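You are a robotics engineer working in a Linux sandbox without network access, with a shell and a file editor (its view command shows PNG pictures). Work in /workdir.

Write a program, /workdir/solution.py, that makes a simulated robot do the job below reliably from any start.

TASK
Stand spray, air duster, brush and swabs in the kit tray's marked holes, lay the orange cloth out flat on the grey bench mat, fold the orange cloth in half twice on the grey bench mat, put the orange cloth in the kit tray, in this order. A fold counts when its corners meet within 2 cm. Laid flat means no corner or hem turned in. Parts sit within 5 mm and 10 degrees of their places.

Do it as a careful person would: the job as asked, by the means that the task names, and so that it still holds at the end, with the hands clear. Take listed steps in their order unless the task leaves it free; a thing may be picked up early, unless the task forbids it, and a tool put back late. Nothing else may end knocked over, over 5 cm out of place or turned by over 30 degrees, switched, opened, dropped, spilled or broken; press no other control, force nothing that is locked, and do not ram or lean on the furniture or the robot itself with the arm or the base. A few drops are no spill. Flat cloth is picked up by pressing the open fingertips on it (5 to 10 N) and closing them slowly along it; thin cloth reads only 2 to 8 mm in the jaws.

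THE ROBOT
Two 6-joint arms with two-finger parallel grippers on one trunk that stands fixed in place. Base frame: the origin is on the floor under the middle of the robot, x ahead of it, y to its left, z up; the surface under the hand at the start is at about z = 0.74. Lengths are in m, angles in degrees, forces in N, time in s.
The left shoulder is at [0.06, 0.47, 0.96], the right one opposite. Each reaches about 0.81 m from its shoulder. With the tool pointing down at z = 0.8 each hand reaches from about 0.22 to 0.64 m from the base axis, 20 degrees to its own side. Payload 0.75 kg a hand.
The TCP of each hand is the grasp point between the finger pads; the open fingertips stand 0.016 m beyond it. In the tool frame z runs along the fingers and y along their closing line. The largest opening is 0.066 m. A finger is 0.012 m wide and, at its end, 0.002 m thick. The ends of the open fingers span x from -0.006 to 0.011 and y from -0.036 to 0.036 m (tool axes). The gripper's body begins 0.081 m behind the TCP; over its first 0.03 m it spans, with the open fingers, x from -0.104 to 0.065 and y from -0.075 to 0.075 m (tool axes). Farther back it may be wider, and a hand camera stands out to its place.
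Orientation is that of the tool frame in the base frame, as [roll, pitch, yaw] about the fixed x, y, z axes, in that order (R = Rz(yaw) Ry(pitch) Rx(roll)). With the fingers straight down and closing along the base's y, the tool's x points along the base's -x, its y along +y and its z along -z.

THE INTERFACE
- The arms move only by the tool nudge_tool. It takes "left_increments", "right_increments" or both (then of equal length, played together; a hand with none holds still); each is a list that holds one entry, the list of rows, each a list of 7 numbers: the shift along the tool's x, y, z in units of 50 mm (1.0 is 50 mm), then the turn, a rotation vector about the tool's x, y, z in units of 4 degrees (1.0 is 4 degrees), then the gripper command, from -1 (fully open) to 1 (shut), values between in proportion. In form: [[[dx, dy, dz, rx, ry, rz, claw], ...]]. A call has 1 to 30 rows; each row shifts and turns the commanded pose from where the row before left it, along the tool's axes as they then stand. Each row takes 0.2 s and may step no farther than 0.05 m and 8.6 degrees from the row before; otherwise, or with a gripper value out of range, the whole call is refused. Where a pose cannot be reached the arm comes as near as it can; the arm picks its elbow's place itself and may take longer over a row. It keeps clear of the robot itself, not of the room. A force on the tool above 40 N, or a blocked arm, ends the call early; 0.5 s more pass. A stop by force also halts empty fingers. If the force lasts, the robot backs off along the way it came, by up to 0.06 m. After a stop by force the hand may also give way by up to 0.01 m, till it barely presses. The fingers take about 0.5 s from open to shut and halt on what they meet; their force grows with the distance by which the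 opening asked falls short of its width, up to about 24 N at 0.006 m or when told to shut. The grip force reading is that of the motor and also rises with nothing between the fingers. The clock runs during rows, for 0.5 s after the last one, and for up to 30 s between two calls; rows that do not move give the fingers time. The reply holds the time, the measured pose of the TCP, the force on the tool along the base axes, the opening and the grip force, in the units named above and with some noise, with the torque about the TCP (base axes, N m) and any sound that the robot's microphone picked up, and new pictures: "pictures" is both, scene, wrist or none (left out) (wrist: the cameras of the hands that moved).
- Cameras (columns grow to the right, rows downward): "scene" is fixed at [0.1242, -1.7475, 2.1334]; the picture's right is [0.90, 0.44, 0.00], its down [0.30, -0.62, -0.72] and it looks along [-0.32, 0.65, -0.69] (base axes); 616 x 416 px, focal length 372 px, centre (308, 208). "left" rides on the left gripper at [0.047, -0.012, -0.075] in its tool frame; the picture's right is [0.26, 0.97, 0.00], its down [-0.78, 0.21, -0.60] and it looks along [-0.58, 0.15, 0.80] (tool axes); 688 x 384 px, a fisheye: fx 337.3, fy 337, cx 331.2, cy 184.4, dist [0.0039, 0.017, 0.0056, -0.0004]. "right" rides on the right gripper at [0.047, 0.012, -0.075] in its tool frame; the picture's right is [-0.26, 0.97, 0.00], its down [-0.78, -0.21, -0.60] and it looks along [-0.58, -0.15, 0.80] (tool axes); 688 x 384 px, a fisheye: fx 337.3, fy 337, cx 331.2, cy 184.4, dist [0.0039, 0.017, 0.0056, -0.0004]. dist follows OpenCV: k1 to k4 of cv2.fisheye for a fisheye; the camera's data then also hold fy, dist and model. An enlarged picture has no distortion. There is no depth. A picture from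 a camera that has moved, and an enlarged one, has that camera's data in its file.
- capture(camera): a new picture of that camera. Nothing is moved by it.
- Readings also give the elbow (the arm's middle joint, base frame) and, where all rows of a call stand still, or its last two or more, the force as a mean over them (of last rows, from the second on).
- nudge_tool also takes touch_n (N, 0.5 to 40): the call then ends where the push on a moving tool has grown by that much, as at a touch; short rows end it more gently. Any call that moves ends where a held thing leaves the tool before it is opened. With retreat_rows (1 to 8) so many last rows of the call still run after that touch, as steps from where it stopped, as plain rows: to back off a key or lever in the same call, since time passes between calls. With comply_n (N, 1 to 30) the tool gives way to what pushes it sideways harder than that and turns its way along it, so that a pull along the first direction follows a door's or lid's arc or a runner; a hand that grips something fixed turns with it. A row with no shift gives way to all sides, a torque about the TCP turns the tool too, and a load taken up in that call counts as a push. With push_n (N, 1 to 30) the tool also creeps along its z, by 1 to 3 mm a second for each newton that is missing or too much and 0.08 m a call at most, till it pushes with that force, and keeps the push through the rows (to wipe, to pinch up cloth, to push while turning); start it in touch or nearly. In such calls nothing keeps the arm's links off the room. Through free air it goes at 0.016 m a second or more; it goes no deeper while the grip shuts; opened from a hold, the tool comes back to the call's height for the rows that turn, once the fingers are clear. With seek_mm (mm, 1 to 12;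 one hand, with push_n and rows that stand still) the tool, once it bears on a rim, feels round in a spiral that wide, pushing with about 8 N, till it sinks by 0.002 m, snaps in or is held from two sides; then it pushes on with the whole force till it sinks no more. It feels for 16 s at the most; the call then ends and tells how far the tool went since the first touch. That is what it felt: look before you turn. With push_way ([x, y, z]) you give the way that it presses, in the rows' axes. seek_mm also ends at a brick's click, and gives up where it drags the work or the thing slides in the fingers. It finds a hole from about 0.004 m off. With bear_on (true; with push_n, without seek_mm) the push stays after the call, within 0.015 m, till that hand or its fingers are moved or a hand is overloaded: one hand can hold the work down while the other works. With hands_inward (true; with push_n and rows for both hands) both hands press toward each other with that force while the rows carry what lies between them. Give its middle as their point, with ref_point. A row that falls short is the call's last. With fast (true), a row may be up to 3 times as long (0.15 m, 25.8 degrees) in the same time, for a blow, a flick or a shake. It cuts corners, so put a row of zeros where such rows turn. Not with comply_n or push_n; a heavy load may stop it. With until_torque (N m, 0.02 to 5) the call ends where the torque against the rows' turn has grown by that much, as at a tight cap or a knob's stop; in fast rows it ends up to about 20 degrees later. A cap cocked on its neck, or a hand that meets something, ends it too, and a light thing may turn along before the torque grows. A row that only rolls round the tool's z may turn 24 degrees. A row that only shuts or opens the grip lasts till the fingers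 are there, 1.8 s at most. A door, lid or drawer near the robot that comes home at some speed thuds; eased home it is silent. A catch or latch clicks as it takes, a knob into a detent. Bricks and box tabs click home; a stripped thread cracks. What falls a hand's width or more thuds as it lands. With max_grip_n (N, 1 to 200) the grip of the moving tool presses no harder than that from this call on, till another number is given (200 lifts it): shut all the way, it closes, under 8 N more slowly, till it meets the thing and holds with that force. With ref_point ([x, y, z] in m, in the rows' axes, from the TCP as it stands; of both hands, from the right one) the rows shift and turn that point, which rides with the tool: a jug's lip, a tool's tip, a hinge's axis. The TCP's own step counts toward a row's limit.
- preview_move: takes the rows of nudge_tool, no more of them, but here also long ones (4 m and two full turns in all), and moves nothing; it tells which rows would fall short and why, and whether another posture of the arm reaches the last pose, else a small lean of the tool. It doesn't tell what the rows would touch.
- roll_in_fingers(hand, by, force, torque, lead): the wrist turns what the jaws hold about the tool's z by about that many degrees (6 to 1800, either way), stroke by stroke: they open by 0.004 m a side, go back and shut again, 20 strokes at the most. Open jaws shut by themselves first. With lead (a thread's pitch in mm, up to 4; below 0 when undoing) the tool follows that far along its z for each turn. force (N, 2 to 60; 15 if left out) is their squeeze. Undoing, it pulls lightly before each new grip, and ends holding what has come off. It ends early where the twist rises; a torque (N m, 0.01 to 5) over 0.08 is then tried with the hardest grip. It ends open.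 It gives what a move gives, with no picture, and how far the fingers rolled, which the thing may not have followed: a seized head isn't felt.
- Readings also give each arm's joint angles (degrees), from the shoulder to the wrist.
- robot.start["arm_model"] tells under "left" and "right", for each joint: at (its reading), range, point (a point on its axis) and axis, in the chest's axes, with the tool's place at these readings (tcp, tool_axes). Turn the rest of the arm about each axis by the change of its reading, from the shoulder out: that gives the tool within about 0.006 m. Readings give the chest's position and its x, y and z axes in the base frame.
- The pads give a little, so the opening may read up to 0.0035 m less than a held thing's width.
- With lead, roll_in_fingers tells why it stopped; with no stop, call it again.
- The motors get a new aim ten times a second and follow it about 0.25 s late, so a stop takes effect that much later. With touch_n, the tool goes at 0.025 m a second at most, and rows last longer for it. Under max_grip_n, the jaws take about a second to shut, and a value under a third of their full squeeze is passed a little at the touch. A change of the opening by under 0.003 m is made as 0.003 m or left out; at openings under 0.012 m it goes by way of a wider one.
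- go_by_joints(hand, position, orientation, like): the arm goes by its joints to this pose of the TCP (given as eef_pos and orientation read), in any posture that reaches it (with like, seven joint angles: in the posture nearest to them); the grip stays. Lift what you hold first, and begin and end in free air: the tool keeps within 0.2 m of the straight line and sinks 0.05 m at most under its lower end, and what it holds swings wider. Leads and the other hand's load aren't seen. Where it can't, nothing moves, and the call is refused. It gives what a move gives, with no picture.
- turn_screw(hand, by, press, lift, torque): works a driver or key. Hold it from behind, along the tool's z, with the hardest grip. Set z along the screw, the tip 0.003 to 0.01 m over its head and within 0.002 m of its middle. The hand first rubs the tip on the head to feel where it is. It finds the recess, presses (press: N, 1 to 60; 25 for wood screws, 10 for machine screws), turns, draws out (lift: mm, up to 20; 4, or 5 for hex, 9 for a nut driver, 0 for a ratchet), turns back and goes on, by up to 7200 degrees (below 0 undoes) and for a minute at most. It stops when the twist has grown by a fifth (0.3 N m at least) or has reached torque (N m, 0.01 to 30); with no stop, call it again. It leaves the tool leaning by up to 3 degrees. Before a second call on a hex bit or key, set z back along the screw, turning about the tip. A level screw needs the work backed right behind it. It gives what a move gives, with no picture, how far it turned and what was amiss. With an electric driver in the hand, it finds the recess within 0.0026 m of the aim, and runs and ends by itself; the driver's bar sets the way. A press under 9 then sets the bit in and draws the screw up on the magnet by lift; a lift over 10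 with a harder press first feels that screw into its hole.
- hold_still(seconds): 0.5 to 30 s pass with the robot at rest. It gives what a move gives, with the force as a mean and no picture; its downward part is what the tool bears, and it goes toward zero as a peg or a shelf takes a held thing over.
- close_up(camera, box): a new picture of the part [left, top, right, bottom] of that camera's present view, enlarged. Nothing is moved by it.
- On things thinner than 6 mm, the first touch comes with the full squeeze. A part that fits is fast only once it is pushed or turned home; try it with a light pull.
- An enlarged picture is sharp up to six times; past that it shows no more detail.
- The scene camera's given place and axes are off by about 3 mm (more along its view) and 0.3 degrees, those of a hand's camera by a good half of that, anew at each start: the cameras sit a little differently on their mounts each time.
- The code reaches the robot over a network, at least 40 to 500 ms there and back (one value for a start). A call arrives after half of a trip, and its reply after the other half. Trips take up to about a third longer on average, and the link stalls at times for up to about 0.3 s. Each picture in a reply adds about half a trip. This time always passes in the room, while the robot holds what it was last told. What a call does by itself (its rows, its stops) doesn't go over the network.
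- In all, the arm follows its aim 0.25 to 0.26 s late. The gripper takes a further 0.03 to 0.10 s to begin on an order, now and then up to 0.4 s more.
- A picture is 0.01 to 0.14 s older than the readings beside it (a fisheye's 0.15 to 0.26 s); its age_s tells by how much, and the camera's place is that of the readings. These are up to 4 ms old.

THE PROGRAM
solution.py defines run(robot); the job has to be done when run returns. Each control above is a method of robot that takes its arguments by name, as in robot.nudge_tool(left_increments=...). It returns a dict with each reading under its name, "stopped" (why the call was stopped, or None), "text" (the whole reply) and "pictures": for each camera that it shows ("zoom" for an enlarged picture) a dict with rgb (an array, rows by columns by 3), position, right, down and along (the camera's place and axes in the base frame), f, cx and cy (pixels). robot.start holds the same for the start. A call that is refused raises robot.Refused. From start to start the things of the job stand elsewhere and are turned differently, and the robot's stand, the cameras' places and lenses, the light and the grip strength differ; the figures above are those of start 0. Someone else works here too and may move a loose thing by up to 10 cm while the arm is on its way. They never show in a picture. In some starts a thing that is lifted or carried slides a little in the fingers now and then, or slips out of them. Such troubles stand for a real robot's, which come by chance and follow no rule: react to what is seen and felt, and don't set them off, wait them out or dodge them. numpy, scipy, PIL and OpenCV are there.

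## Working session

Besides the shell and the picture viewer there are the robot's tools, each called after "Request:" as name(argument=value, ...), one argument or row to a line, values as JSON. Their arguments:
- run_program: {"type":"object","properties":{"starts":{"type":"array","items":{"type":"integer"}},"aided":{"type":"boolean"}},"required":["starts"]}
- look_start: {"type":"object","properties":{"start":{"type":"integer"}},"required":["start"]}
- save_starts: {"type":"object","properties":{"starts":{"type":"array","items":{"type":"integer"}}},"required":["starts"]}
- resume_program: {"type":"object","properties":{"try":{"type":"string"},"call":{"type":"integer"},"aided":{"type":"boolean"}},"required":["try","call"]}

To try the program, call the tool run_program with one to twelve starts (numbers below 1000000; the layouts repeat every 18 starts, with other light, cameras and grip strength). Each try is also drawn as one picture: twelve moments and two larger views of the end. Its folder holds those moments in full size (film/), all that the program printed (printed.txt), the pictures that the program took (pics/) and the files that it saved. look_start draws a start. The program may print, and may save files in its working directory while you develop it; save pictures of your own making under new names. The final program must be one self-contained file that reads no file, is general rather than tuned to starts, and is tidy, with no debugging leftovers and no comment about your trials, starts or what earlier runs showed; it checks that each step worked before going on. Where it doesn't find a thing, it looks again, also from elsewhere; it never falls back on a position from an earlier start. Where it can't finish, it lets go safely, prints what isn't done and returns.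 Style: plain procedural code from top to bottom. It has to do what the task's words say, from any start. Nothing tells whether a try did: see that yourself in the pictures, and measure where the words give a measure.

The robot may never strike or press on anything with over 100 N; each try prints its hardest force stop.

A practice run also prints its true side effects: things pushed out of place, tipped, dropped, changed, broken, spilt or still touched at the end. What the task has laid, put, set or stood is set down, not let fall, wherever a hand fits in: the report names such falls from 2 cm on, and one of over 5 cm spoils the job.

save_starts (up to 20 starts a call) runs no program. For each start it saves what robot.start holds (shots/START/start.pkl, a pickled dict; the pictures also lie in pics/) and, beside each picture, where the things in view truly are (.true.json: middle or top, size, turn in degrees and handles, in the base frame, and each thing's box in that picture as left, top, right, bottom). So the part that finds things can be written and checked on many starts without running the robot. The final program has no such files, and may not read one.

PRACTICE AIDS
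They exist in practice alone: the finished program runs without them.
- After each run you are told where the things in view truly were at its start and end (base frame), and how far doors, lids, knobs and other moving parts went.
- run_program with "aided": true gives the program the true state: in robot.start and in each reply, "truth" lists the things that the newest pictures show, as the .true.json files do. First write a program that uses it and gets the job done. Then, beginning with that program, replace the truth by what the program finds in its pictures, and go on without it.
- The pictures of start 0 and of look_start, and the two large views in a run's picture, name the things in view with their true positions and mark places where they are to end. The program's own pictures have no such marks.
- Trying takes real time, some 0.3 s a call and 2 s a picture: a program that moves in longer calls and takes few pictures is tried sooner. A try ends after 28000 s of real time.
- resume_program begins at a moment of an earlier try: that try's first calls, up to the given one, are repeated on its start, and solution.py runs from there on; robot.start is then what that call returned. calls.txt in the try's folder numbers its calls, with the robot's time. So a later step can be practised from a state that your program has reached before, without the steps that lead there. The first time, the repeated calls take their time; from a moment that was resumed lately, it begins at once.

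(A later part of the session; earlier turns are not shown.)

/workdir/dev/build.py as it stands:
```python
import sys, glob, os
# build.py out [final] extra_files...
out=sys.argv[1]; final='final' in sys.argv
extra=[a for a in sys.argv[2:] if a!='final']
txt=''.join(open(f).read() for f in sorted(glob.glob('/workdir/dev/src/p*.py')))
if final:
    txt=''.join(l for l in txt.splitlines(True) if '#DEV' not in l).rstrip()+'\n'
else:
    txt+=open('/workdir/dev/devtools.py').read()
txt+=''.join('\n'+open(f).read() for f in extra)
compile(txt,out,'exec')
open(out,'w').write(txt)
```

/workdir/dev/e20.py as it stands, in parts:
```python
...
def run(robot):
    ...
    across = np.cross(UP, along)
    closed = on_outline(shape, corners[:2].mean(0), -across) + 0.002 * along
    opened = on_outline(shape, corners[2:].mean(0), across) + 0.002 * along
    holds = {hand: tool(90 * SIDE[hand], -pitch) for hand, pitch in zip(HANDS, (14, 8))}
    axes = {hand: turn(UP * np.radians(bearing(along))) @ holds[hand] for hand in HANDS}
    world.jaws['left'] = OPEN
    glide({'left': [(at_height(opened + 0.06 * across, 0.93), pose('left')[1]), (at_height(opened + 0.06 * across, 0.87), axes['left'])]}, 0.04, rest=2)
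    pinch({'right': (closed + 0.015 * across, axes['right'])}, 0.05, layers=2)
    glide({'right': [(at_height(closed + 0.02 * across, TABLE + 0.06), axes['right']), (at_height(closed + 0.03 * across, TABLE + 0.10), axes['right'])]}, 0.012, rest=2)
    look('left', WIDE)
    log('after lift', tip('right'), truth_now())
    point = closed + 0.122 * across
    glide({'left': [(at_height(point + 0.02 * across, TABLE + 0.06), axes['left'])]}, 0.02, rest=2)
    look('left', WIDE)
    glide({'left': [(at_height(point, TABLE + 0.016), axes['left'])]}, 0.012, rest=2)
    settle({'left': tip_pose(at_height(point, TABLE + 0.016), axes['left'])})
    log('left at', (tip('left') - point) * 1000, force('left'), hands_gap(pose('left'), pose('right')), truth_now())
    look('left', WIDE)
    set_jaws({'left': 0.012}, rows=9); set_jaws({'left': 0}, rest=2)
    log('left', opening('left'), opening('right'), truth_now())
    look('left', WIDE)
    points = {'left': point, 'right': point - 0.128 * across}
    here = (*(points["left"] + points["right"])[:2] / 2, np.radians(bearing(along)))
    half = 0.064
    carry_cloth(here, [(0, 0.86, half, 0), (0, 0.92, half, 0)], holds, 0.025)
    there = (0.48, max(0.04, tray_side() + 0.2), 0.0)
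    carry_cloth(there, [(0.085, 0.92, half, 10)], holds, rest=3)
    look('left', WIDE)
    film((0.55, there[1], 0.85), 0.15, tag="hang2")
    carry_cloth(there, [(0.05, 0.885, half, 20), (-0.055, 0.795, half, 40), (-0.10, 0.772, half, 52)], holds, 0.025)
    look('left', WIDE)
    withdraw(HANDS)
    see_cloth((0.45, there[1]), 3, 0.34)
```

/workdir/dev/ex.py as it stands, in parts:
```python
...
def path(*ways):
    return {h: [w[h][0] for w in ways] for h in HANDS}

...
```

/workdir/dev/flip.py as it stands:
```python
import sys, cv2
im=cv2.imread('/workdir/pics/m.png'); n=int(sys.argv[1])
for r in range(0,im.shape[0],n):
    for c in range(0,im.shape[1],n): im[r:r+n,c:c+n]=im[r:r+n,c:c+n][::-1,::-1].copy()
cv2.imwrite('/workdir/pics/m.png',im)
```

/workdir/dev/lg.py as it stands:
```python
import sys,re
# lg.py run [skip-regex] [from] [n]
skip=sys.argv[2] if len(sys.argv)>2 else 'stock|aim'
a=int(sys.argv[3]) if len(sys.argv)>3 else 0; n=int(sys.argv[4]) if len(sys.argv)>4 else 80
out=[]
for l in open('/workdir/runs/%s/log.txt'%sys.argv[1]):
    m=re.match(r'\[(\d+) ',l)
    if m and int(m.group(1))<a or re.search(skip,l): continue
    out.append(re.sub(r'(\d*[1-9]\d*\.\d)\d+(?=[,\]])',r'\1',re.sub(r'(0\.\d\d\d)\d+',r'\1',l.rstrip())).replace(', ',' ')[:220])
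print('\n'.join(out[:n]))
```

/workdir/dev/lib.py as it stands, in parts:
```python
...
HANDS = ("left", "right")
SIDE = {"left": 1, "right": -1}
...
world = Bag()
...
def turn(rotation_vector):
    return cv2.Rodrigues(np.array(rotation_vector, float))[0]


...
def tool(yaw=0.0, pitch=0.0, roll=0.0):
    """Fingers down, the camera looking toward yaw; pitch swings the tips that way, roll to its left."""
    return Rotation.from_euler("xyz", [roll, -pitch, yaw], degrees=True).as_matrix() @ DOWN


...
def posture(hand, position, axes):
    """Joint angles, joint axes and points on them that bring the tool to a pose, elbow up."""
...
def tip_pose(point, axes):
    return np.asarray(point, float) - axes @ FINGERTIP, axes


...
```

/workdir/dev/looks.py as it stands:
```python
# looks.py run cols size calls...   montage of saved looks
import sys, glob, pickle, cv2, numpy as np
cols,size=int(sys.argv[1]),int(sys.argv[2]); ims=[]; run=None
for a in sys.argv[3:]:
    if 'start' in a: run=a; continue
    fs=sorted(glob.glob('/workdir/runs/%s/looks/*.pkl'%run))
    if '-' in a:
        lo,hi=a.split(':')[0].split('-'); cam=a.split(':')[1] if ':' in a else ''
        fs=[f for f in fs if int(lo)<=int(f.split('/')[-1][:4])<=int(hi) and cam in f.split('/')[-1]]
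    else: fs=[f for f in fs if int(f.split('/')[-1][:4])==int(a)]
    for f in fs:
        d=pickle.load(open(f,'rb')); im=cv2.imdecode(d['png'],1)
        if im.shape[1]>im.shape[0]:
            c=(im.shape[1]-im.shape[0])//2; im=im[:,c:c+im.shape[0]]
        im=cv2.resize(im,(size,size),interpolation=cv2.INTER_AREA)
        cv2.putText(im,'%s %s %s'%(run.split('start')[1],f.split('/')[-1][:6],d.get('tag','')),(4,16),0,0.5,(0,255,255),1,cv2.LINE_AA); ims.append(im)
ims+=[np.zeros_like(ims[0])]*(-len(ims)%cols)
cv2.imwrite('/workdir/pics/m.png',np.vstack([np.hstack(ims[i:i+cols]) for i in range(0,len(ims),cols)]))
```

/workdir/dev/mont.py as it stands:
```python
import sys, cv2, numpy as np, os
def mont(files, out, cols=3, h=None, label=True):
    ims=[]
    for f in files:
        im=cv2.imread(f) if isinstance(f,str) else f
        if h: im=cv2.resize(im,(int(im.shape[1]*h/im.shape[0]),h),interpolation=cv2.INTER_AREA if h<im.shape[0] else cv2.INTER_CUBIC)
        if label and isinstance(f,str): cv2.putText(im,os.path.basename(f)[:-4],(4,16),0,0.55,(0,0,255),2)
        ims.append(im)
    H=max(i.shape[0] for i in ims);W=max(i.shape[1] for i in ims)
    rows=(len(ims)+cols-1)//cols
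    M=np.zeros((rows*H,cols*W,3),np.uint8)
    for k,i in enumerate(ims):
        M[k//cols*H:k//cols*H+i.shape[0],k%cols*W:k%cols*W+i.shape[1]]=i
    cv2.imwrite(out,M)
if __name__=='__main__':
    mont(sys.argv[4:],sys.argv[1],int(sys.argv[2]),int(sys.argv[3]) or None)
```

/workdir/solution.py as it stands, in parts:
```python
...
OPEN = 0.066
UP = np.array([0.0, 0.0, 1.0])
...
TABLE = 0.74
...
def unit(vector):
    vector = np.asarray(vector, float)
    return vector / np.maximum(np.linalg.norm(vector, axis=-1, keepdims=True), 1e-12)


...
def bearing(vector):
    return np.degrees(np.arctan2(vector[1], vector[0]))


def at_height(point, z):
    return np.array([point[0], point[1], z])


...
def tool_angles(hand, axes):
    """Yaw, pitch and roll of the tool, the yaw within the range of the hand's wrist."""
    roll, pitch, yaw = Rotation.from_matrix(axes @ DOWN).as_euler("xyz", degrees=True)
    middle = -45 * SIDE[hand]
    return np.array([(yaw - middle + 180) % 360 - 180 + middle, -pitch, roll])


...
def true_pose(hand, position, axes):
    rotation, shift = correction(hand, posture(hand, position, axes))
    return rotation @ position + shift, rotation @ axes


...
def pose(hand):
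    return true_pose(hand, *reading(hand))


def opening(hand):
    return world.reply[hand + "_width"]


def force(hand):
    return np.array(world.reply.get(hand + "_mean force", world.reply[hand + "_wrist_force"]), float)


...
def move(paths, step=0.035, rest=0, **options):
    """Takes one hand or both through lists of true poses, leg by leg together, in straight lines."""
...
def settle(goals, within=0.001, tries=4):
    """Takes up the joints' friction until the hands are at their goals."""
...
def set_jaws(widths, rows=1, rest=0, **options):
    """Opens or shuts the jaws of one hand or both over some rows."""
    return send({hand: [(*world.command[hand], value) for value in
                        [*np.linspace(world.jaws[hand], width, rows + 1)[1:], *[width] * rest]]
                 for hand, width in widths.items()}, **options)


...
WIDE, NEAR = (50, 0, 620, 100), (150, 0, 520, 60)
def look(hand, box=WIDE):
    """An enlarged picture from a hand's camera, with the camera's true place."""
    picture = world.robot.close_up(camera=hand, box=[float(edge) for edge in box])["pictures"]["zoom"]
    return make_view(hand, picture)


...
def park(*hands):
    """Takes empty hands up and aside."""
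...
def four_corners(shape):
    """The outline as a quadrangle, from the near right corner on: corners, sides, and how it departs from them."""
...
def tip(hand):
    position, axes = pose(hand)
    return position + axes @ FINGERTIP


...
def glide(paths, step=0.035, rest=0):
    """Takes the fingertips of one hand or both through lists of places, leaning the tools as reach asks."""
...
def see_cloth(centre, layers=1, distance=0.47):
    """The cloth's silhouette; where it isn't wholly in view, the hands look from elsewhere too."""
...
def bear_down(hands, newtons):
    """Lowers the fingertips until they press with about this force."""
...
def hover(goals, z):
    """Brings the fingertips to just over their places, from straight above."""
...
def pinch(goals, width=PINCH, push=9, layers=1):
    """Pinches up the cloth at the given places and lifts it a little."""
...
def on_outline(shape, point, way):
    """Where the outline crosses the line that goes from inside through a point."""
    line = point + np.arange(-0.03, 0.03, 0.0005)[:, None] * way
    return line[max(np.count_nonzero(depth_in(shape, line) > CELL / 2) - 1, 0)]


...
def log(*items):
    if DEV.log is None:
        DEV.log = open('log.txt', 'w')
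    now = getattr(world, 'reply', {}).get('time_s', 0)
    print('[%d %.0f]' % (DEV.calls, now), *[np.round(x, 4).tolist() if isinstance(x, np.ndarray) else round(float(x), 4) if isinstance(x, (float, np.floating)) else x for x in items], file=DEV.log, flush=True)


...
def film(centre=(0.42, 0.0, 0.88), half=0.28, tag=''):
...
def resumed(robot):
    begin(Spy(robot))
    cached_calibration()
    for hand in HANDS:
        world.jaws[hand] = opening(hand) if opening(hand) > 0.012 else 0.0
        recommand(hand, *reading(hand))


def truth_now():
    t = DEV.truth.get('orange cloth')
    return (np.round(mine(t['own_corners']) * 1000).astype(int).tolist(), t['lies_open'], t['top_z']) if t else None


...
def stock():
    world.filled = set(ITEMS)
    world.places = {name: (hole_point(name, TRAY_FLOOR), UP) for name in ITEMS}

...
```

View /workdir/pics/m.png

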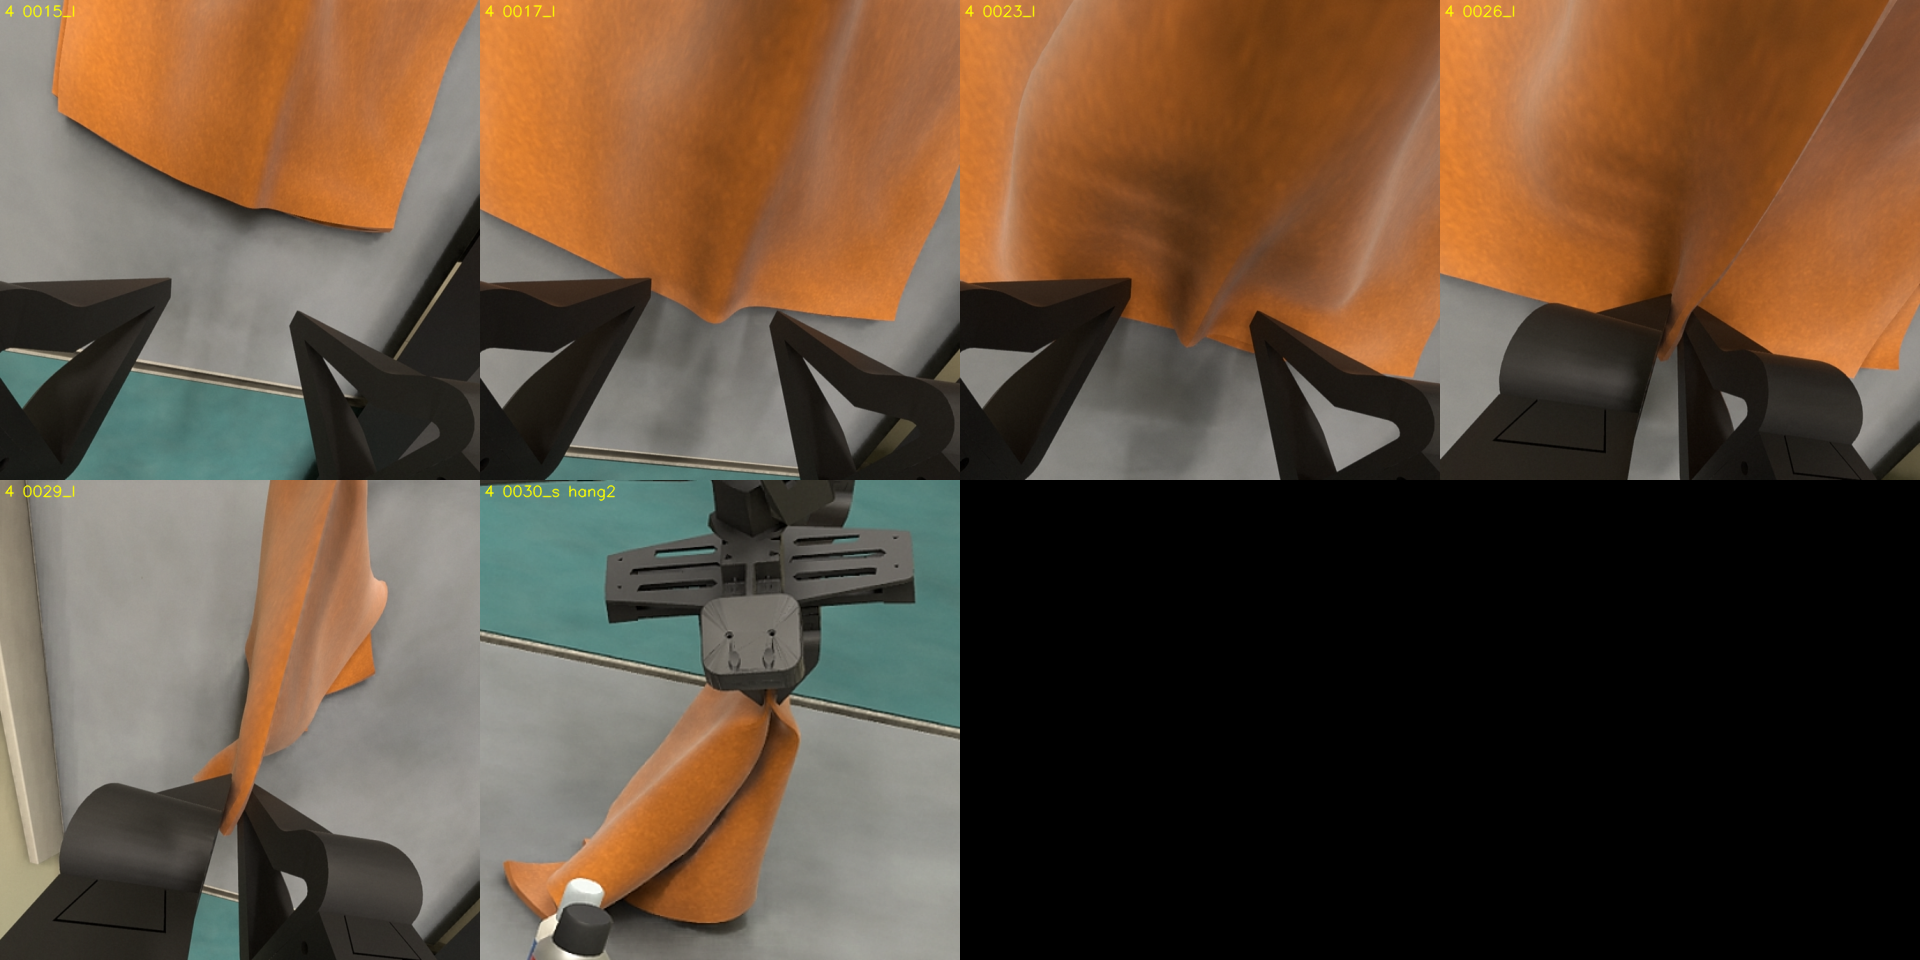

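```bash
cd /workdir && cat > dev/an32.py <<'EOF'
import sys; sys.path.insert(0,'/workdir/dev')
from off import *
world.error={h:np.zeros(17) for h in HANDS}
for hand,yaw,P in (('left',90,(.40,.11,.78)),('left',90,(.40,.03,.78)),('right',90,(.40,-.02,.78)),('left',-90,(.38,.2,.77)),('right',90,(.38,-.1,.77))):
    print(hand,yaw,P,' rows: outward lean; cols pitch 0..60; J4/J5/J6')
    for lean in (-10,0,10,20,30,40):
        row=[]
        for pitch in range(0,61,10):
            ax=turn((0,-np.radians(pitch),0))@turn((-np.radians(lean)*SIDE[hand],0,0))@tool(yaw)
            a=posture(hand,*tip_pose(P,ax)).angles
            row.append('%4.0f/%2.0f/%4.0f'%tuple(a[3:]))
        print('%3d'%lean,'  '.join(row))
EOF
python3 dev/an32.py
```

```text
left 90 (0.4, 0.11, 0.78)  rows: outward lean; cols pitch 0..60; J4/J5/J6
-10    7/70/-142    16/61/-151    28/54/-164    41/51/-179    56/51/ 164    69/54/ 149    80/61/ 136
  0    0/58/-136    10/48/-146    25/40/-161    45/36/ 178    66/38/ 156    83/44/ 137    94/53/ 125
 10  -10/47/-127     0/36/-136    19/26/-154    52/22/ 173    85/26/ 140   103/36/ 120   112/48/ 110
 20  -25/39/-112   -19/26/-116    -1/13/-132    80/ 8/ 148   122/19/ 106   131/33/  98   134/47/  95
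 30  -46/34/ -90   -52/22/ -80   -79/10/ -51  -165/10/  37   167/23/  67   160/36/  76   156/50/  81
 40  -69/35/ -65   -84/27/ -46  -111/22/ -15  -144/24/  21  -165/33/  46  -177/44/  61   176/56/  71
left 90 (0.4, 0.03, 0.78)  rows: outward lean; cols pitch 0..60; J4/J5/J6
-10    6/86/-145    14/75/-152    24/67/-162    36/62/-174    48/60/ 173    61/62/ 160    71/66/ 149
  0    0/70/-142    10/59/-150    22/51/-161    37/47/-176    54/46/ 167    70/49/ 151    82/56/ 139
 10   -8/56/-136     3/45/-143    18/36/-157    41/31/-179    66/32/ 157    85/38/ 138    98/47/ 126
 20  -20/44/-124   -10/32/-130     8/21/-147    48/16/ 175    90/21/ 135   109/31/ 117   118/43/ 109
 30  -38/36/-106   -36/23/-104   -32/10/-104   125/ 3/ 101   139/16/  89   141/30/  90   142/43/  91
 40  -62/33/ -81   -74/23/ -65  -102/15/ -32  -150/15/  20  -178/24/  52   170/35/  67   164/46/  76
right 90 (0.4, -0.02, 0.78)  rows: outward lean; cols pitch 0..60; J4/J5/J6
-10   -6/92/ -34   -14/79/ -28   -24/70/ -18   -35/65/  -7   -47/63/   5   -59/64/  17   -70/67/  28
  0    0/73/ -37    -9/62/ -30   -21/54/ -19   -36/49/  -5   -52/48/  11   -67/51/  26   -80/56/  38
 10    7/58/ -43    -3/47/ -35   -18/39/ -22   -39/33/  -3   -62/34/  20   -82/39/  38   -95/48/  51
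 20   18/46/ -53     9/34/ -47    -9/24/ -32   -44/18/   1   -83/22/  39  -104/31/  59  -115/42/  67
 30   36/37/ -70    32/24/ -71    24/12/ -66   -85/ 4/  40  -131/16/  83  -136/29/  86  -138/41/  86
 40   60/33/ -95    69/22/-109    96/14/-141   151/13/ 161  -178/22/ 126  -166/33/ 111  -161/45/ 102
left -90 (0.38, 0.2, 0.77)  rows: outward lean; cols pitch 0..60; J4/J5/J6
-10    9/57/  41    19/48/  28    34/42/  11    51/40/  -9    69/43/ -30    82/49/ -48    90/58/ -60
  0    0/47/  49    12/37/  37    32/29/  15    61/27/ -16    86/33/ -44   100/43/ -62   107/54/ -73
 10  -13/39/  63    -3/26/  54    24/15/  26    84/14/ -36   115/26/ -68   124/40/ -80   126/54/ -87
 20  -32/33/  84   -34/20/  87   -48/ 5/ 101   159/10/-105   153/26/-100   150/42/ -99   147/58/ -98
 30  -55/33/ 109   -71/22/ 128  -111/16/ 169  -156/21/-144  -177/34/-122   173/49/-112   167/64/-106
 40  -74/38/ 131   -91/32/ 152  -116/30/-180  -140/35/-152  -156/45/-133  -167/57/-119  -174/71/-110
right 90 (0.38, -0.1, 0.77)  rows: outward lean; cols pitch 0..60; J4/J5/J6
-10   -7/69/ -35   -16/61/ -25   -28/55/ -13   -41/52/   2   -55/52/  18   -67/56/  32   -77/62/  44
  0   -0/57/ -41   -11/47/ -30   -26/40/ -15   -46/38/   6   -65/40/  27   -80/46/  43   -90/55/  55
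 10   10/46/ -50    -2/35/ -40   -23/26/ -19   -55/23/  13   -84/28/  42  -100/38/  60  -108/50/  69
 20   25/36/ -66    17/24/ -60    -8/12/ -36   -86/10/  41  -118/22/  73  -126/35/  81  -129/49/  85
 30   48/31/ -89    55/19/-100    91/ 8/-137  -178/11/ 130  -159/24/ 109  -153/38/ 102  -150/52/  98
 40   73/33/-116    91/25/-138   121/21/-172   153/25/ 153   173/34/ 130  -176/46/ 117  -170/58/ 109
```

```bash
cd /workdir && python3 dev/lg.py 037_start4 'xxx' 0 60; python3 dev/lg.py 036_start4 'xxx' 0 60; for s in 17 9; do grep -h -A14 "FLAT" runs/042_start$s/log.txt | grep -E "down|carried|TRUE" | cut -c1-200 | head -6; done
```

```text
[4 495] corner [0.302 -0.062 0.74]
[16 509] right tip [-0.800 -0.688 5.5] [0.2 0.2 6.2]
[18 512] right shut [7.5 7.7 7.3] [-0.6 -1.9 10.8] 0.009
[20 512] gripped cloth [[0.436 0.081 0.743] [0.448 0.085 0.743] [0.452 0.086 0.75] [0.443 0.087 0.758]] 0.24 0.774
[20 512] room [0.047 0.055 0.062 0.070 0.067 0.044] [31.4 36.8 33.8 29.5 13.8 2.3]
[22 514] drag cloth [[0.342 0.006 0.743] [0.349 0.009 0.747] [0.351 0.01 0.753] [0.343 0.01 0.76]] 0.22 0.83
[24 516] drag cloth [[0.298 -0.048 0.743] [0.304 -0.043 0.747] [0.307 -0.042 0.753] [0.3 -0.043 0.759]] 0.21 0.842
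[26 518] drag cloth [[0.269 -0.109 0.743] [0.275 -0.104 0.746] [0.278 -0.103 0.752] [0.271 -0.106 0.759]] 0.23 0.839
[28 520] drag cloth [[0.269 -0.221 0.747] [0.278 -0.215 0.749] [0.282 -0.213 0.757] [0.276 -0.222 0.763]] 0.24 0.791
[29 520] laid cloth [[0.269 -0.221 0.747] [0.278 -0.215 0.749] [0.283 -0.213 0.757] [0.276 -0.222 0.763]] 0.24 0.791
[34 532] end cloth [[0.269 -0.221 0.747] [0.279 -0.214 0.749] [0.283 -0.212 0.757] [0.276 -0.221 0.764]] 0.25 0.778
[34 532] apart [[-8.0 -4.0] [2.0 3.0] [6.0 5.0] [-1.0 -4.0]] max 0.016
[4 495] corner [0.302 -0.062 0.74]
[16 509] right tip [-0.800 -0.688 5.5] [0.2 0.2 6.2]
[18 512] right shut [7.5 7.7 7.3] [-0.6 -1.9 10.8] 0.009
[20 512] gripped cloth [[0.436 0.081 0.743] [0.448 0.085 0.743] [0.452 0.086 0.75] [0.443 0.087 0.758]] 0.24 0.774
[22 516] hang cloth [[0.333 0.063 0.8] [0.393 0.04 0.792] [0.407 0.052 0.798] [0.413 0.075 0.809]] 0.13 0.998
[22 516] holding [0.008]
[22 516] room [np.float64(0.160) np.float64(0.113) np.float64(0.088) np.float64(0.024) np.float64(0.0)] [np.float64(37.55654311416564) np.float64(40.558) np.float64(32.99106557788556) np.float64(12.4078972009684) np.floa
[24 521] over cloth [[0.25 -0.301 0.821] [0.277 -0.241 0.812] [0.263 -0.227 0.815] [0.248 -0.223 0.824]] 0.14 1.02
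[26 526] laid cloth [[0.242 -0.294 0.747] [0.28 -0.24 0.746] [0.274 -0.224 0.755] [0.271 -0.232 0.764]] 0.26 0.791
[31 534] end cloth [[0.242 -0.295 0.747] [0.28 -0.24 0.746] [0.274 -0.224 0.755] [0.271 -0.231 0.764]] 0.28 0.778
[31 534] apart [[-25.0 -47.0] [13.0 7.0] [7.0 23.0] [4.0 16.0]] max 0.077
[363 486] down [('left', array([ 0.4165, -0.6605,  3.2119]), np.float64(8.1)), ('right', array([-0.1345, -0.5079,  1.7514]), np.float64(10.9))]
[366 498] carried [0.0037, 0.005] ([[380, 174, 762], [412, -130, 757], [428, -138, 758], [414, 175, 757]], 0.1, 0.916)
[367 501] carried [0.0037, 0.005] ([[513, 211, 776], [304, -15, 774], [305, -24, 774], [530, 194, 773]], 0.08, 0.932)
[368 504] carried [0.0037, 0.005] ([[572, 200, 760], [266, 179, 773], [261, 170, 770], [576, 178, 755]], 0.09, 0.925)
[369 508] carried [0.0037, 0.005] ([[584, 127, 751], [268, 134, 748], [267, 128, 743], [581, 116, 743]], 0.48, 0.78)
[375 521]   TRUE 0.51 top 0.779 sides [316, 6, 314, 11] diag [317, 314] [[584, 126, 751], [268, 134, 748], [267, 128, 743], [581, 115, 743]] 
[321 441] down [('left', array([ 0.7521, -1.0207,  5.2613]), np.float64(9.6)), ('right', array([-0.6246,  1.1363,  2.3768]), np.float64(8.0))]
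[324 450] carried [0.0044, 0.0038] ([[420, -131, 758], [440, -129, 756], [418, 181, 754], [410, 182, 757]], 0.1, 0.913)
[325 452] carried [0.0044, 0.0037] ([[290, -14, 778], [299, -21, 776], [526, 192, 772], [521, 195, 775]], 0.1, 0.933)
[326 456] carried [0.0043, 0.0034] ([[258, 179, 776], [258, 160, 778], [570, 175, 755], [570, 181, 754]], 0.09, 0.931)
[327 459] carried [0.0043, 0.0037] ([[266, 134, 746], [265, 123, 743], [580, 123, 743], [582, 127, 749]], 0.48, 0.776)
[333 476]   TRUE 0.5 top 0.772 sides [11, 316, 4, 317] diag [315, 318] [[266, 134, 746], [265, 123, 743], [581, 121, 743], [583, 125, 749]] 
```

```bash
cd /workdir
python3 - <<'EOF'
s=open('dev/e20.py').read()
s=s.replace("""TABLE + 0.10), axes['right'])]}, 0.012, rest=2)
""","""TABLE + 0.105), axes['right'])]}, 0.012)
    settle({'right': tip_pose(at_height(closed + 0.035 * across, TABLE + 0.105), axes['right'])}, 0.003)
""")
s=s.replace("""    glide({'left': [(at_height(point + 0.02 * across, TABLE + 0.06), axes['left'])]}, 0.02, rest=2)
""","""    glide({'left': [(at_height(point + 0.03 * across, TABLE + 0.05), axes['left'])]}, 0.02, rest=2)
""").replace("closed + 0.122 * across","closed + 0.118 * across")
s=s.replace("(0.05, 0.885, half, 20), (-0.055, 0.795, half, 40), (-0.10, 0.772, half, 52)","(0.05, 0.885, half, 15), (-0.055, 0.795, half, 18), (-0.10, 0.772, half, 18)")
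s=s.replace("    see_cloth((0.45, there[1]), 3, 0.34)\n","""    shape = see_cloth((0.45, there[1]), 3, 0.34)
    park('left')
    world.jaws['right'] = 0.05
    ax = tool(0, 8)
    hover({'right': (shape.middle, ax)}, TABLE + 0.026)
    bear_down(['right'], 3)
    log('stroke', tip('right'), force('right'), truth_now())
    for k in range(5):
        position, axes = true_pose('right', *world.command['right'])
        move({'right': [(position + [-0.009, 0, 0], axes)]}, 0.01)
        look('right', NEAR)
        log('stroke', tip('right'), force('right'), truth_now())
    glide({'right': [(tip('right') + 0.06 * UP, ax)]}, 0.02)
    see_cloth((0.43, there[1]), 3, 0.34)
""")
open('dev/e20.py','w').write(s)
EOF
python3 dev/build.py solution.py dev/e20.py
```

```text
(no output)
```

Request:
resume_program(
  try="033_start4",
  call=305,
  aided=true,
)

```text
start 4: the program crashed; ended at 499 s after 47 calls; force stops 0; side effects: kit cloth is still touched; picture: runs/046_start4/film.png
truly, at the start (base frame, m): screen spray bottle middle [0.259, 0.098, 0.795], turned 136.0 degrees; air duster can middle [0.602, 0.207, 0.802], turned -110.0 degrees; keyboard brush middle [0.29, 0.163, 0.788], turned -58.0 degrees; swab tube middle [0.378, 0.142, 0.783], turned -144.0 degrees; orange cloth middle [0.449, -0.031, 0.759], its own corners [[0.348, 0.009, 0.767], [0.433, -0.053, 0.743], [0.527, -0.183, 0.748], [0.535, 0.1, 0.745]], 38% lying open; grey bench mat top [0.484, -0.048, 0.74], turned -90.0 degrees; kit tray top [0.315, -0.29, 0.744], turned -90.0 degrees; kit tray middle [0.355, -0.29, 0.757], turned -90.0 degrees
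truly, at the end (base frame, m): screen spray bottle middle [0.473, -0.211, 0.799], turned 98.0 degrees; air duster can middle [0.471, -0.267, 0.806], turned -105.0 degrees; keyboard brush middle [0.471, -0.323, 0.792], turned -67.0 degrees; swab tube middle [0.471, -0.371, 0.787], turned -132.0 degrees; orange cloth middle [0.414, 0.052, 0.754], its own corners [[0.422, 0.145, 0.743], [0.485, 0.126, 0.743], [0.495, 0.124, 0.748], [0.471, 0.134, 0.759]], 28% lying open; grey bench mat top [0.484, -0.048, 0.74], turned -90.0 degrees; kit tray top [0.315, -0.29, 0.744], turned -90.0 degrees; kit tray middle [0.355, -0.29, 0.757], turned -90.0 degrees
Traceback (most recent call last):
  File "solution.py", line 2293, in run
    hover({'right': (shape.middle, ax)}, TABLE + 0.026)
    ~~~~~^^^^^^^^^^^^^^^^^^^^^^^^^^^^^^^^^^^^^^^^^^^^^^
  File "solution.py", line 1672, in hover
    raise Missed("the way down to the cloth is blocked")
<run_path>.Missed: the way down to the cloth is blocked
```

```bash
cd /workdir; python3 dev/lg.py 046_start4 'xxx' 0 60; python3 dev/looks.py 5 380 046_start4 6-99
```

```text
[5 429] SEEN cover 0.51 mid [405 60] sides [316 151 314 153] diag [347 351] bends [85 85 69 82] dent 1 bulge 7 turn 0
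[5 429]   TRUE 0.51 top 0.759 sides [4 318 18 317] diag [319 316] [[246 134 756] [247 130 748] [565 118 744] [563 136 743]]
[11 443] down [('right' array([ 0.055 -3.2  3.0]) np.float64(9.7))]
[13 447] pinched [0.004]
[17 452] after lift [0.409 0.019 0.846] ([[286 101 754] [275 98 753] [542 94 743] [537 105 747]] 0.35 0.866)
[24 460] left at [-1.0 0.545 12.7] [2.7 -1.6 -2.1] 0.032 ([[295 103 754] [277 98 755] [542 94 743] [535 106 747]] 0.32 0.87)
[27 465] left 0.008 0.004 ([[314 108 753] [285 98 757] [536 96 743] [518 111 746]] 0.3 0.872)
[29 468] carried [0.008 0.004] ([[350 128 831] [383 114 779] [411 122 778] [427 123 819]] 0.12 0.945)
[30 471] carried [0.007 0.004] ([[520 135 836] [553 118 788] [582 121 787] [596 122 830]] 0.13 0.955)
[32 471] hang2 cloth [[0.521 0.135 0.836] [0.551 0.119 0.788] [0.581 0.122 0.788] [0.595 0.123 0.83]] 0.13 0.955
[33 474] carried [0.007 0.004] ([[424 142 743] [488 123 743] [498 121 748] [471 131 756]] 0.25 0.806)
[39 488] SEEN cover 0.27 mid [422 47] sides [156 143 173 151] diag [204 236] bends [59 82 63 87] dent 1 bulge 19 turn 8 PART
[39 488]   TRUE 0.28 top 0.783 sides [66 10 26 50] diag [76 16] [[425 142 743] [488 123 743] [498 121 748] [474 131 759]] SPREAD 76
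[42 491] SEEN cover 0.27 mid [422 47] sides [156 143 171 150] diag [204 234] bends [59 80 62 78] dent 1 bulge 21 turn 8
[42 491]   TRUE 0.28 top 0.783 sides [66 10 26 50] diag [76 16] [[425 142 743] [488 123 743] [498 121 748] [474 131 759]] SPREAD 76
[45 497] TEXT right hand out of reach approached as far as the arm can: row 2 (row 2: joint 2 at its end (1 is at the shoulder); short by 0.011 m and 2.0 degrees)
```

View /workdir/pics/m.png

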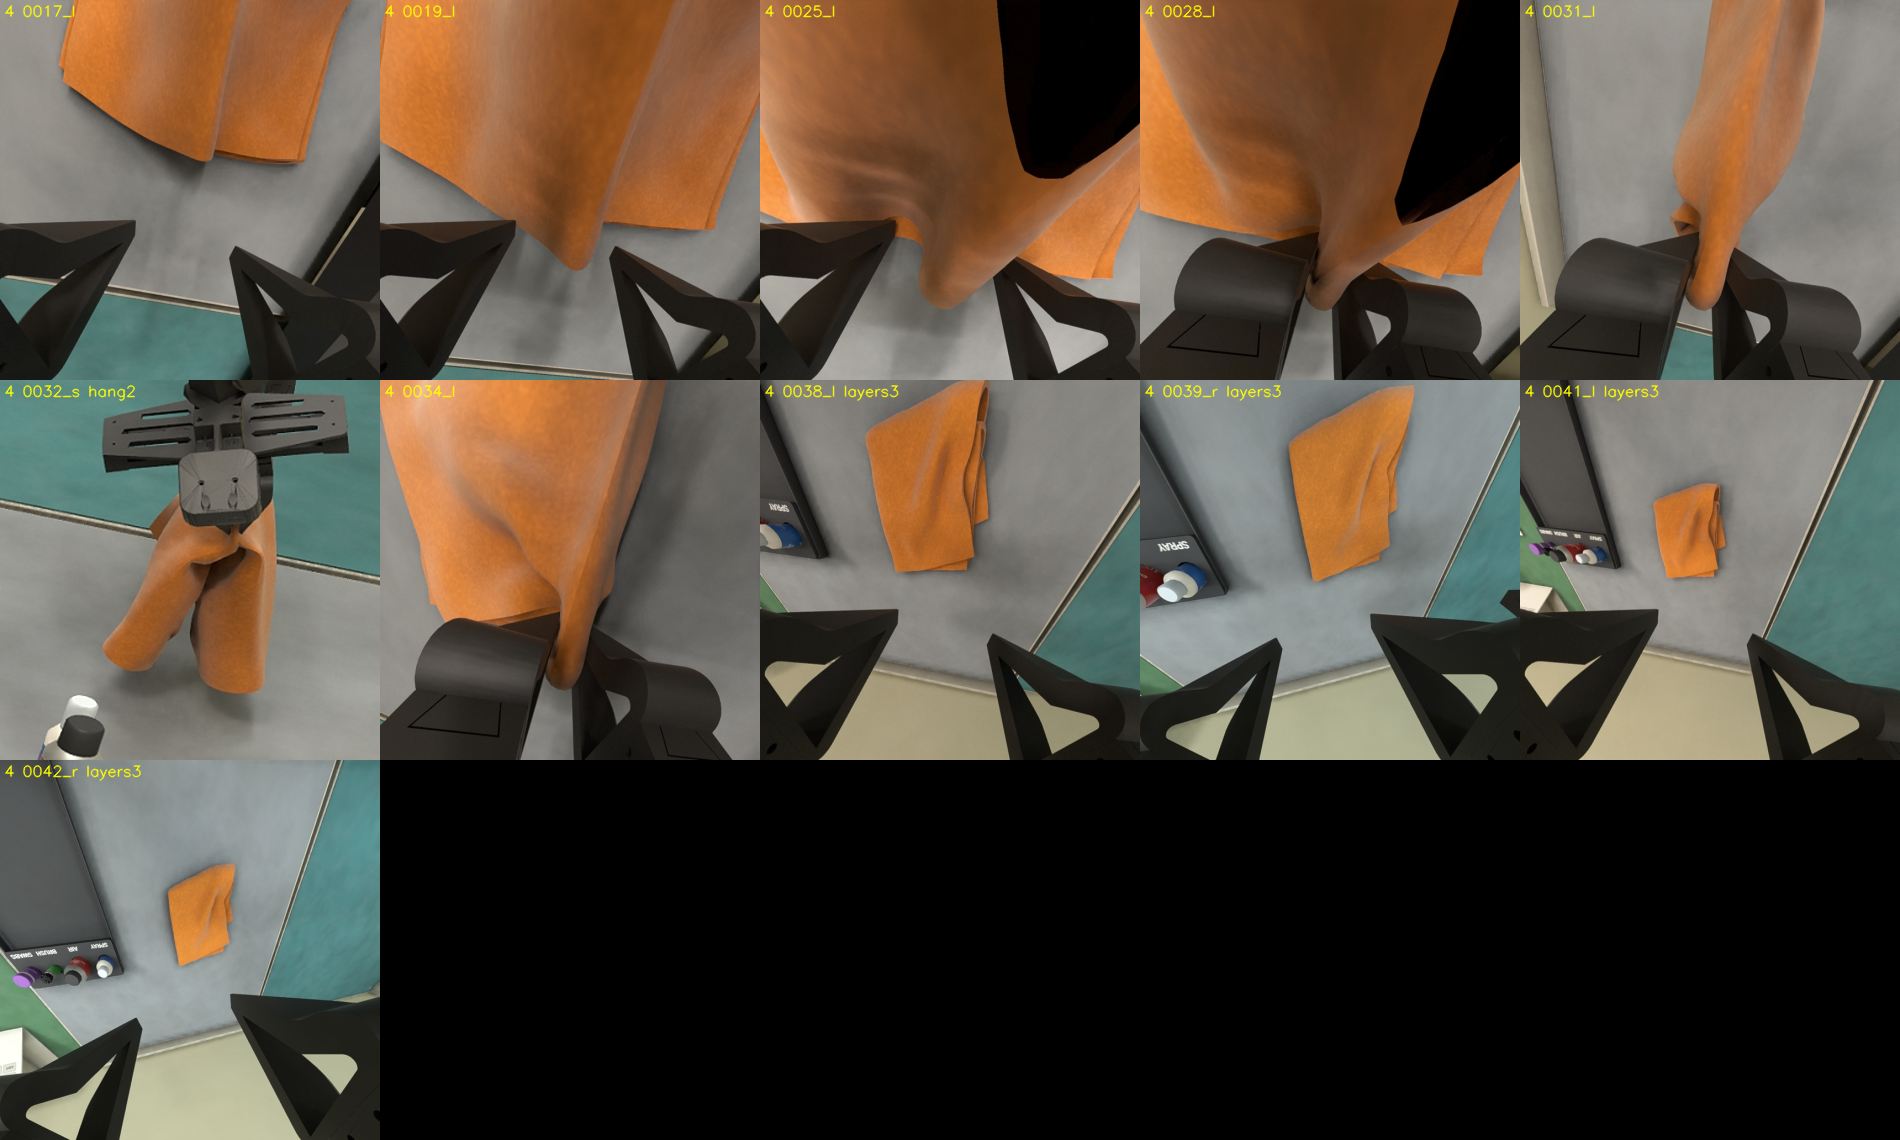

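```bash
cd /workdir
cat > dev/e21.py <<'EOF'
def withdraw(hands, width=0.035):
    for hand in hands:
        world.jaws[hand] = max(opening(hand), 0.008)
    set_jaws({hand: width for hand in hands}, rows=round(width / 0.007))
    glide({hand: [(tip(hand) - 0.05 * pose(hand)[1][:, 2] + 0.005 * UP, pose(hand)[1])] for hand in hands}, 0.015)


def run(robot):
    resumed(robot)
    stock()
    shape = see_cloth((0.42, 0.06), 2)
    corners = four_corners(shape).corners
    along = unit(corners[1:3].sum(0) - corners[::3].sum(0))
    across = np.cross(UP, along)
    closed = on_outline(shape, corners[:2].mean(0), -across) + 0.001 * along
    opened = on_outline(shape, corners[2:].mean(0), across) + 0.001 * along
    R = turn(UP * np.radians(bearing(along)))
    world.jaws['left'] = OPEN
    glide({'left': [(at_height(opened + 0.1 * across, 0.95), pose('left')[1]), (at_height(opened + 0.08 * across, 0.93), R @ tool(-90, 70))]}, 0.04, rest=2)
    pinch({'right': (closed + 0.015 * across, R @ tool(90, 25))}, 0.05, layers=2)
    for h, d, lean in ((0.09, 0.015, 20), (0.15, 0.04, 15), (0.19, 0.05, 10), (0.23, 0.05, 5), (0.27, 0.04, 0)):
        glide({'right': [(at_height(closed + (0.015 + d) * across, TABLE + h), R @ tool(90, lean))]}, 0.012, rest=2)
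        look('left', WIDE)
        log('lift', h, tip('right'), tool_angles('right', pose('right')[1]), truth_now())
    film((0.42, 0.04, 0.88), 0.17, tag="hang2")
    P = lambda p: turn((0, -np.radians(p), 0)) @ tool(90)
    glide({'right': [((0.53, -0.02, 1.0), P(15))]}, 0.025, rest=3)
    look('left', WIDE)
    log('out', tip('right'), truth_now())
    for x, z, p in ((0.49, 0.93, 25), (0.42, 0.84, 40), (0.365, 0.775, 50)):
        glide({'right': [((x, -0.02, z), P(p))]}, 0.02)
        look('left', WIDE)
        log('lay', tip('right'), truth_now())
    withdraw(['right'])
    see_cloth((0.45, 0.0), 3, 0.36)
EOF
python3 dev/build.py solution.py dev/e21.py
```

```text
(no output)
```

Request:
resume_program(
  try="033_start4",
  call=305,
  aided=true,
)

```text
start 4: the program ran to its end; ended at 480 s after 39 calls; force stops 0; side effects: none; picture: runs/047_start4/film.png
truly, at the start (base frame, m): screen spray bottle middle [0.259, 0.098, 0.795], turned 136.0 degrees; air duster can middle [0.602, 0.207, 0.802], turned -110.0 degrees; keyboard brush middle [0.29, 0.163, 0.788], turned -58.0 degrees; swab tube middle [0.378, 0.142, 0.783], turned -144.0 degrees; orange cloth middle [0.449, -0.031, 0.759], its own corners [[0.348, 0.009, 0.767], [0.433, -0.053, 0.743], [0.527, -0.183, 0.748], [0.535, 0.1, 0.745]], 38% lying open; grey bench mat top [0.484, -0.048, 0.74], turned -90.0 degrees; kit tray top [0.315, -0.29, 0.744], turned -90.0 degrees; kit tray middle [0.355, -0.29, 0.757], turned -90.0 degrees
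truly, at the end (base frame, m): screen spray bottle middle [0.473, -0.211, 0.799], turned 98.0 degrees; air duster can middle [0.471, -0.267, 0.806], turned -105.0 degrees; keyboard brush middle [0.471, -0.323, 0.792], turned -67.0 degrees; swab tube middle [0.471, -0.371, 0.787], turned -132.0 degrees; orange cloth middle [0.459, -0.03, 0.762], its own corners [[0.5, -0.01, 0.742], [0.496, -0.025, 0.743], [0.52, -0.038, 0.743], [0.539, -0.002, 0.743]], 23% lying open; grey bench mat top [0.484, -0.048, 0.74], turned -90.0 degrees; kit tray top [0.315, -0.29, 0.744], turned -90.0 degrees; kit tray middle [0.355, -0.29, 0.757], turned -90.0 degrees
```

```bash
cd /workdir; python3 dev/lg.py 047_start4 'xxx' 0 60; python3 dev/looks.py 4 450 047_start4 6-99; python3 dev/flip.py 450
```

```text
[5 429] SEEN cover 0.51 mid [405 60] sides [316 151 314 153] diag [347 351] bends [85 85 69 82] dent 1 bulge 7 turn 0
[5 429]   TRUE 0.51 top 0.759 sides [4 318 18 317] diag [319 316] [[246 134 756] [247 130 748] [565 118 744] [563 136 743]]
[12 444] down [('right' array([-0.517 -2.7  4.6]) np.float64(8.6))]
[14 448] pinched [0.006]
[16 450] lift 0.09 [0.403 0.004 0.801] [89.6 18.0 2.0] ([[251 120 756] [250 122 750] [563 112 743] [556 121 747]] 0.46 0.817)
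[18 453] lift 0.15 [0.405 0.033 0.879] [90.2 13.9 1.0] ([[293 88 755] [290 88 750] [520 79 743] [515 91 747]] 0.28 0.894)
[20 456] lift 0.19 [0.406 0.043 0.901] [91.5 15.9 -4.1] ([[320 81 753] [316 79 748] [490 75 743] [482 89 747]] 0.2 0.918)
[22 458] lift 0.23 [0.408 0.045 0.942] [91.8 16.0 -7.8] ([[388 71 747] [386 60 743] [451 64 743] [432 90 749]] 0.13 0.958)
[24 460] lift 0.27 [0.408 0.036 0.982] [92.5 17.2 -12.4] ([[398 65 785] [402 49 771] [423 45 769] [426 81 789]] 0.12 0.998)
[25 460] hang2 cloth [[0.398 0.062 0.785] [0.403 0.047 0.771] [0.423 0.043 0.769] [0.427 0.079 0.788]] 0.12 0.998
[27 463] out [0.527 -0.020 0.985] ([[540 -3 786] [542 -21 773] [569 -33 776] [569 13 792]] 0.13 0.999)
[29 465] lay [0.489 -0.022 0.920] ([[503 -11 747] [499 -27 745] [523 -41 742] [542 -5 743]] 0.14 0.932)
[31 467] lay [0.417 -0.024 0.818] ([[503 -13 743] [499 -28 746] [523 -41 742] [542 -5 744]] 0.19 0.829)
[33 469] lay [0.365 -0.020 0.770] ([[503 -13 742] [499 -28 743] [523 -41 743] [542 -5 743]] 0.23 0.787)
[38 479] SEEN cover 0.23 mid [463 -31] sides [152 156 86 146] diag [197 182] bends [62 69 47 42] dent 0 bulge 31 turn -39
[38 479]   TRUE 0.23 top 0.787 sides [16 27 41 40] diag [34 49] [[503 -13 742] [499 -28 743] [523 -41 743] [542 -5 743]] SPREAD 49
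```

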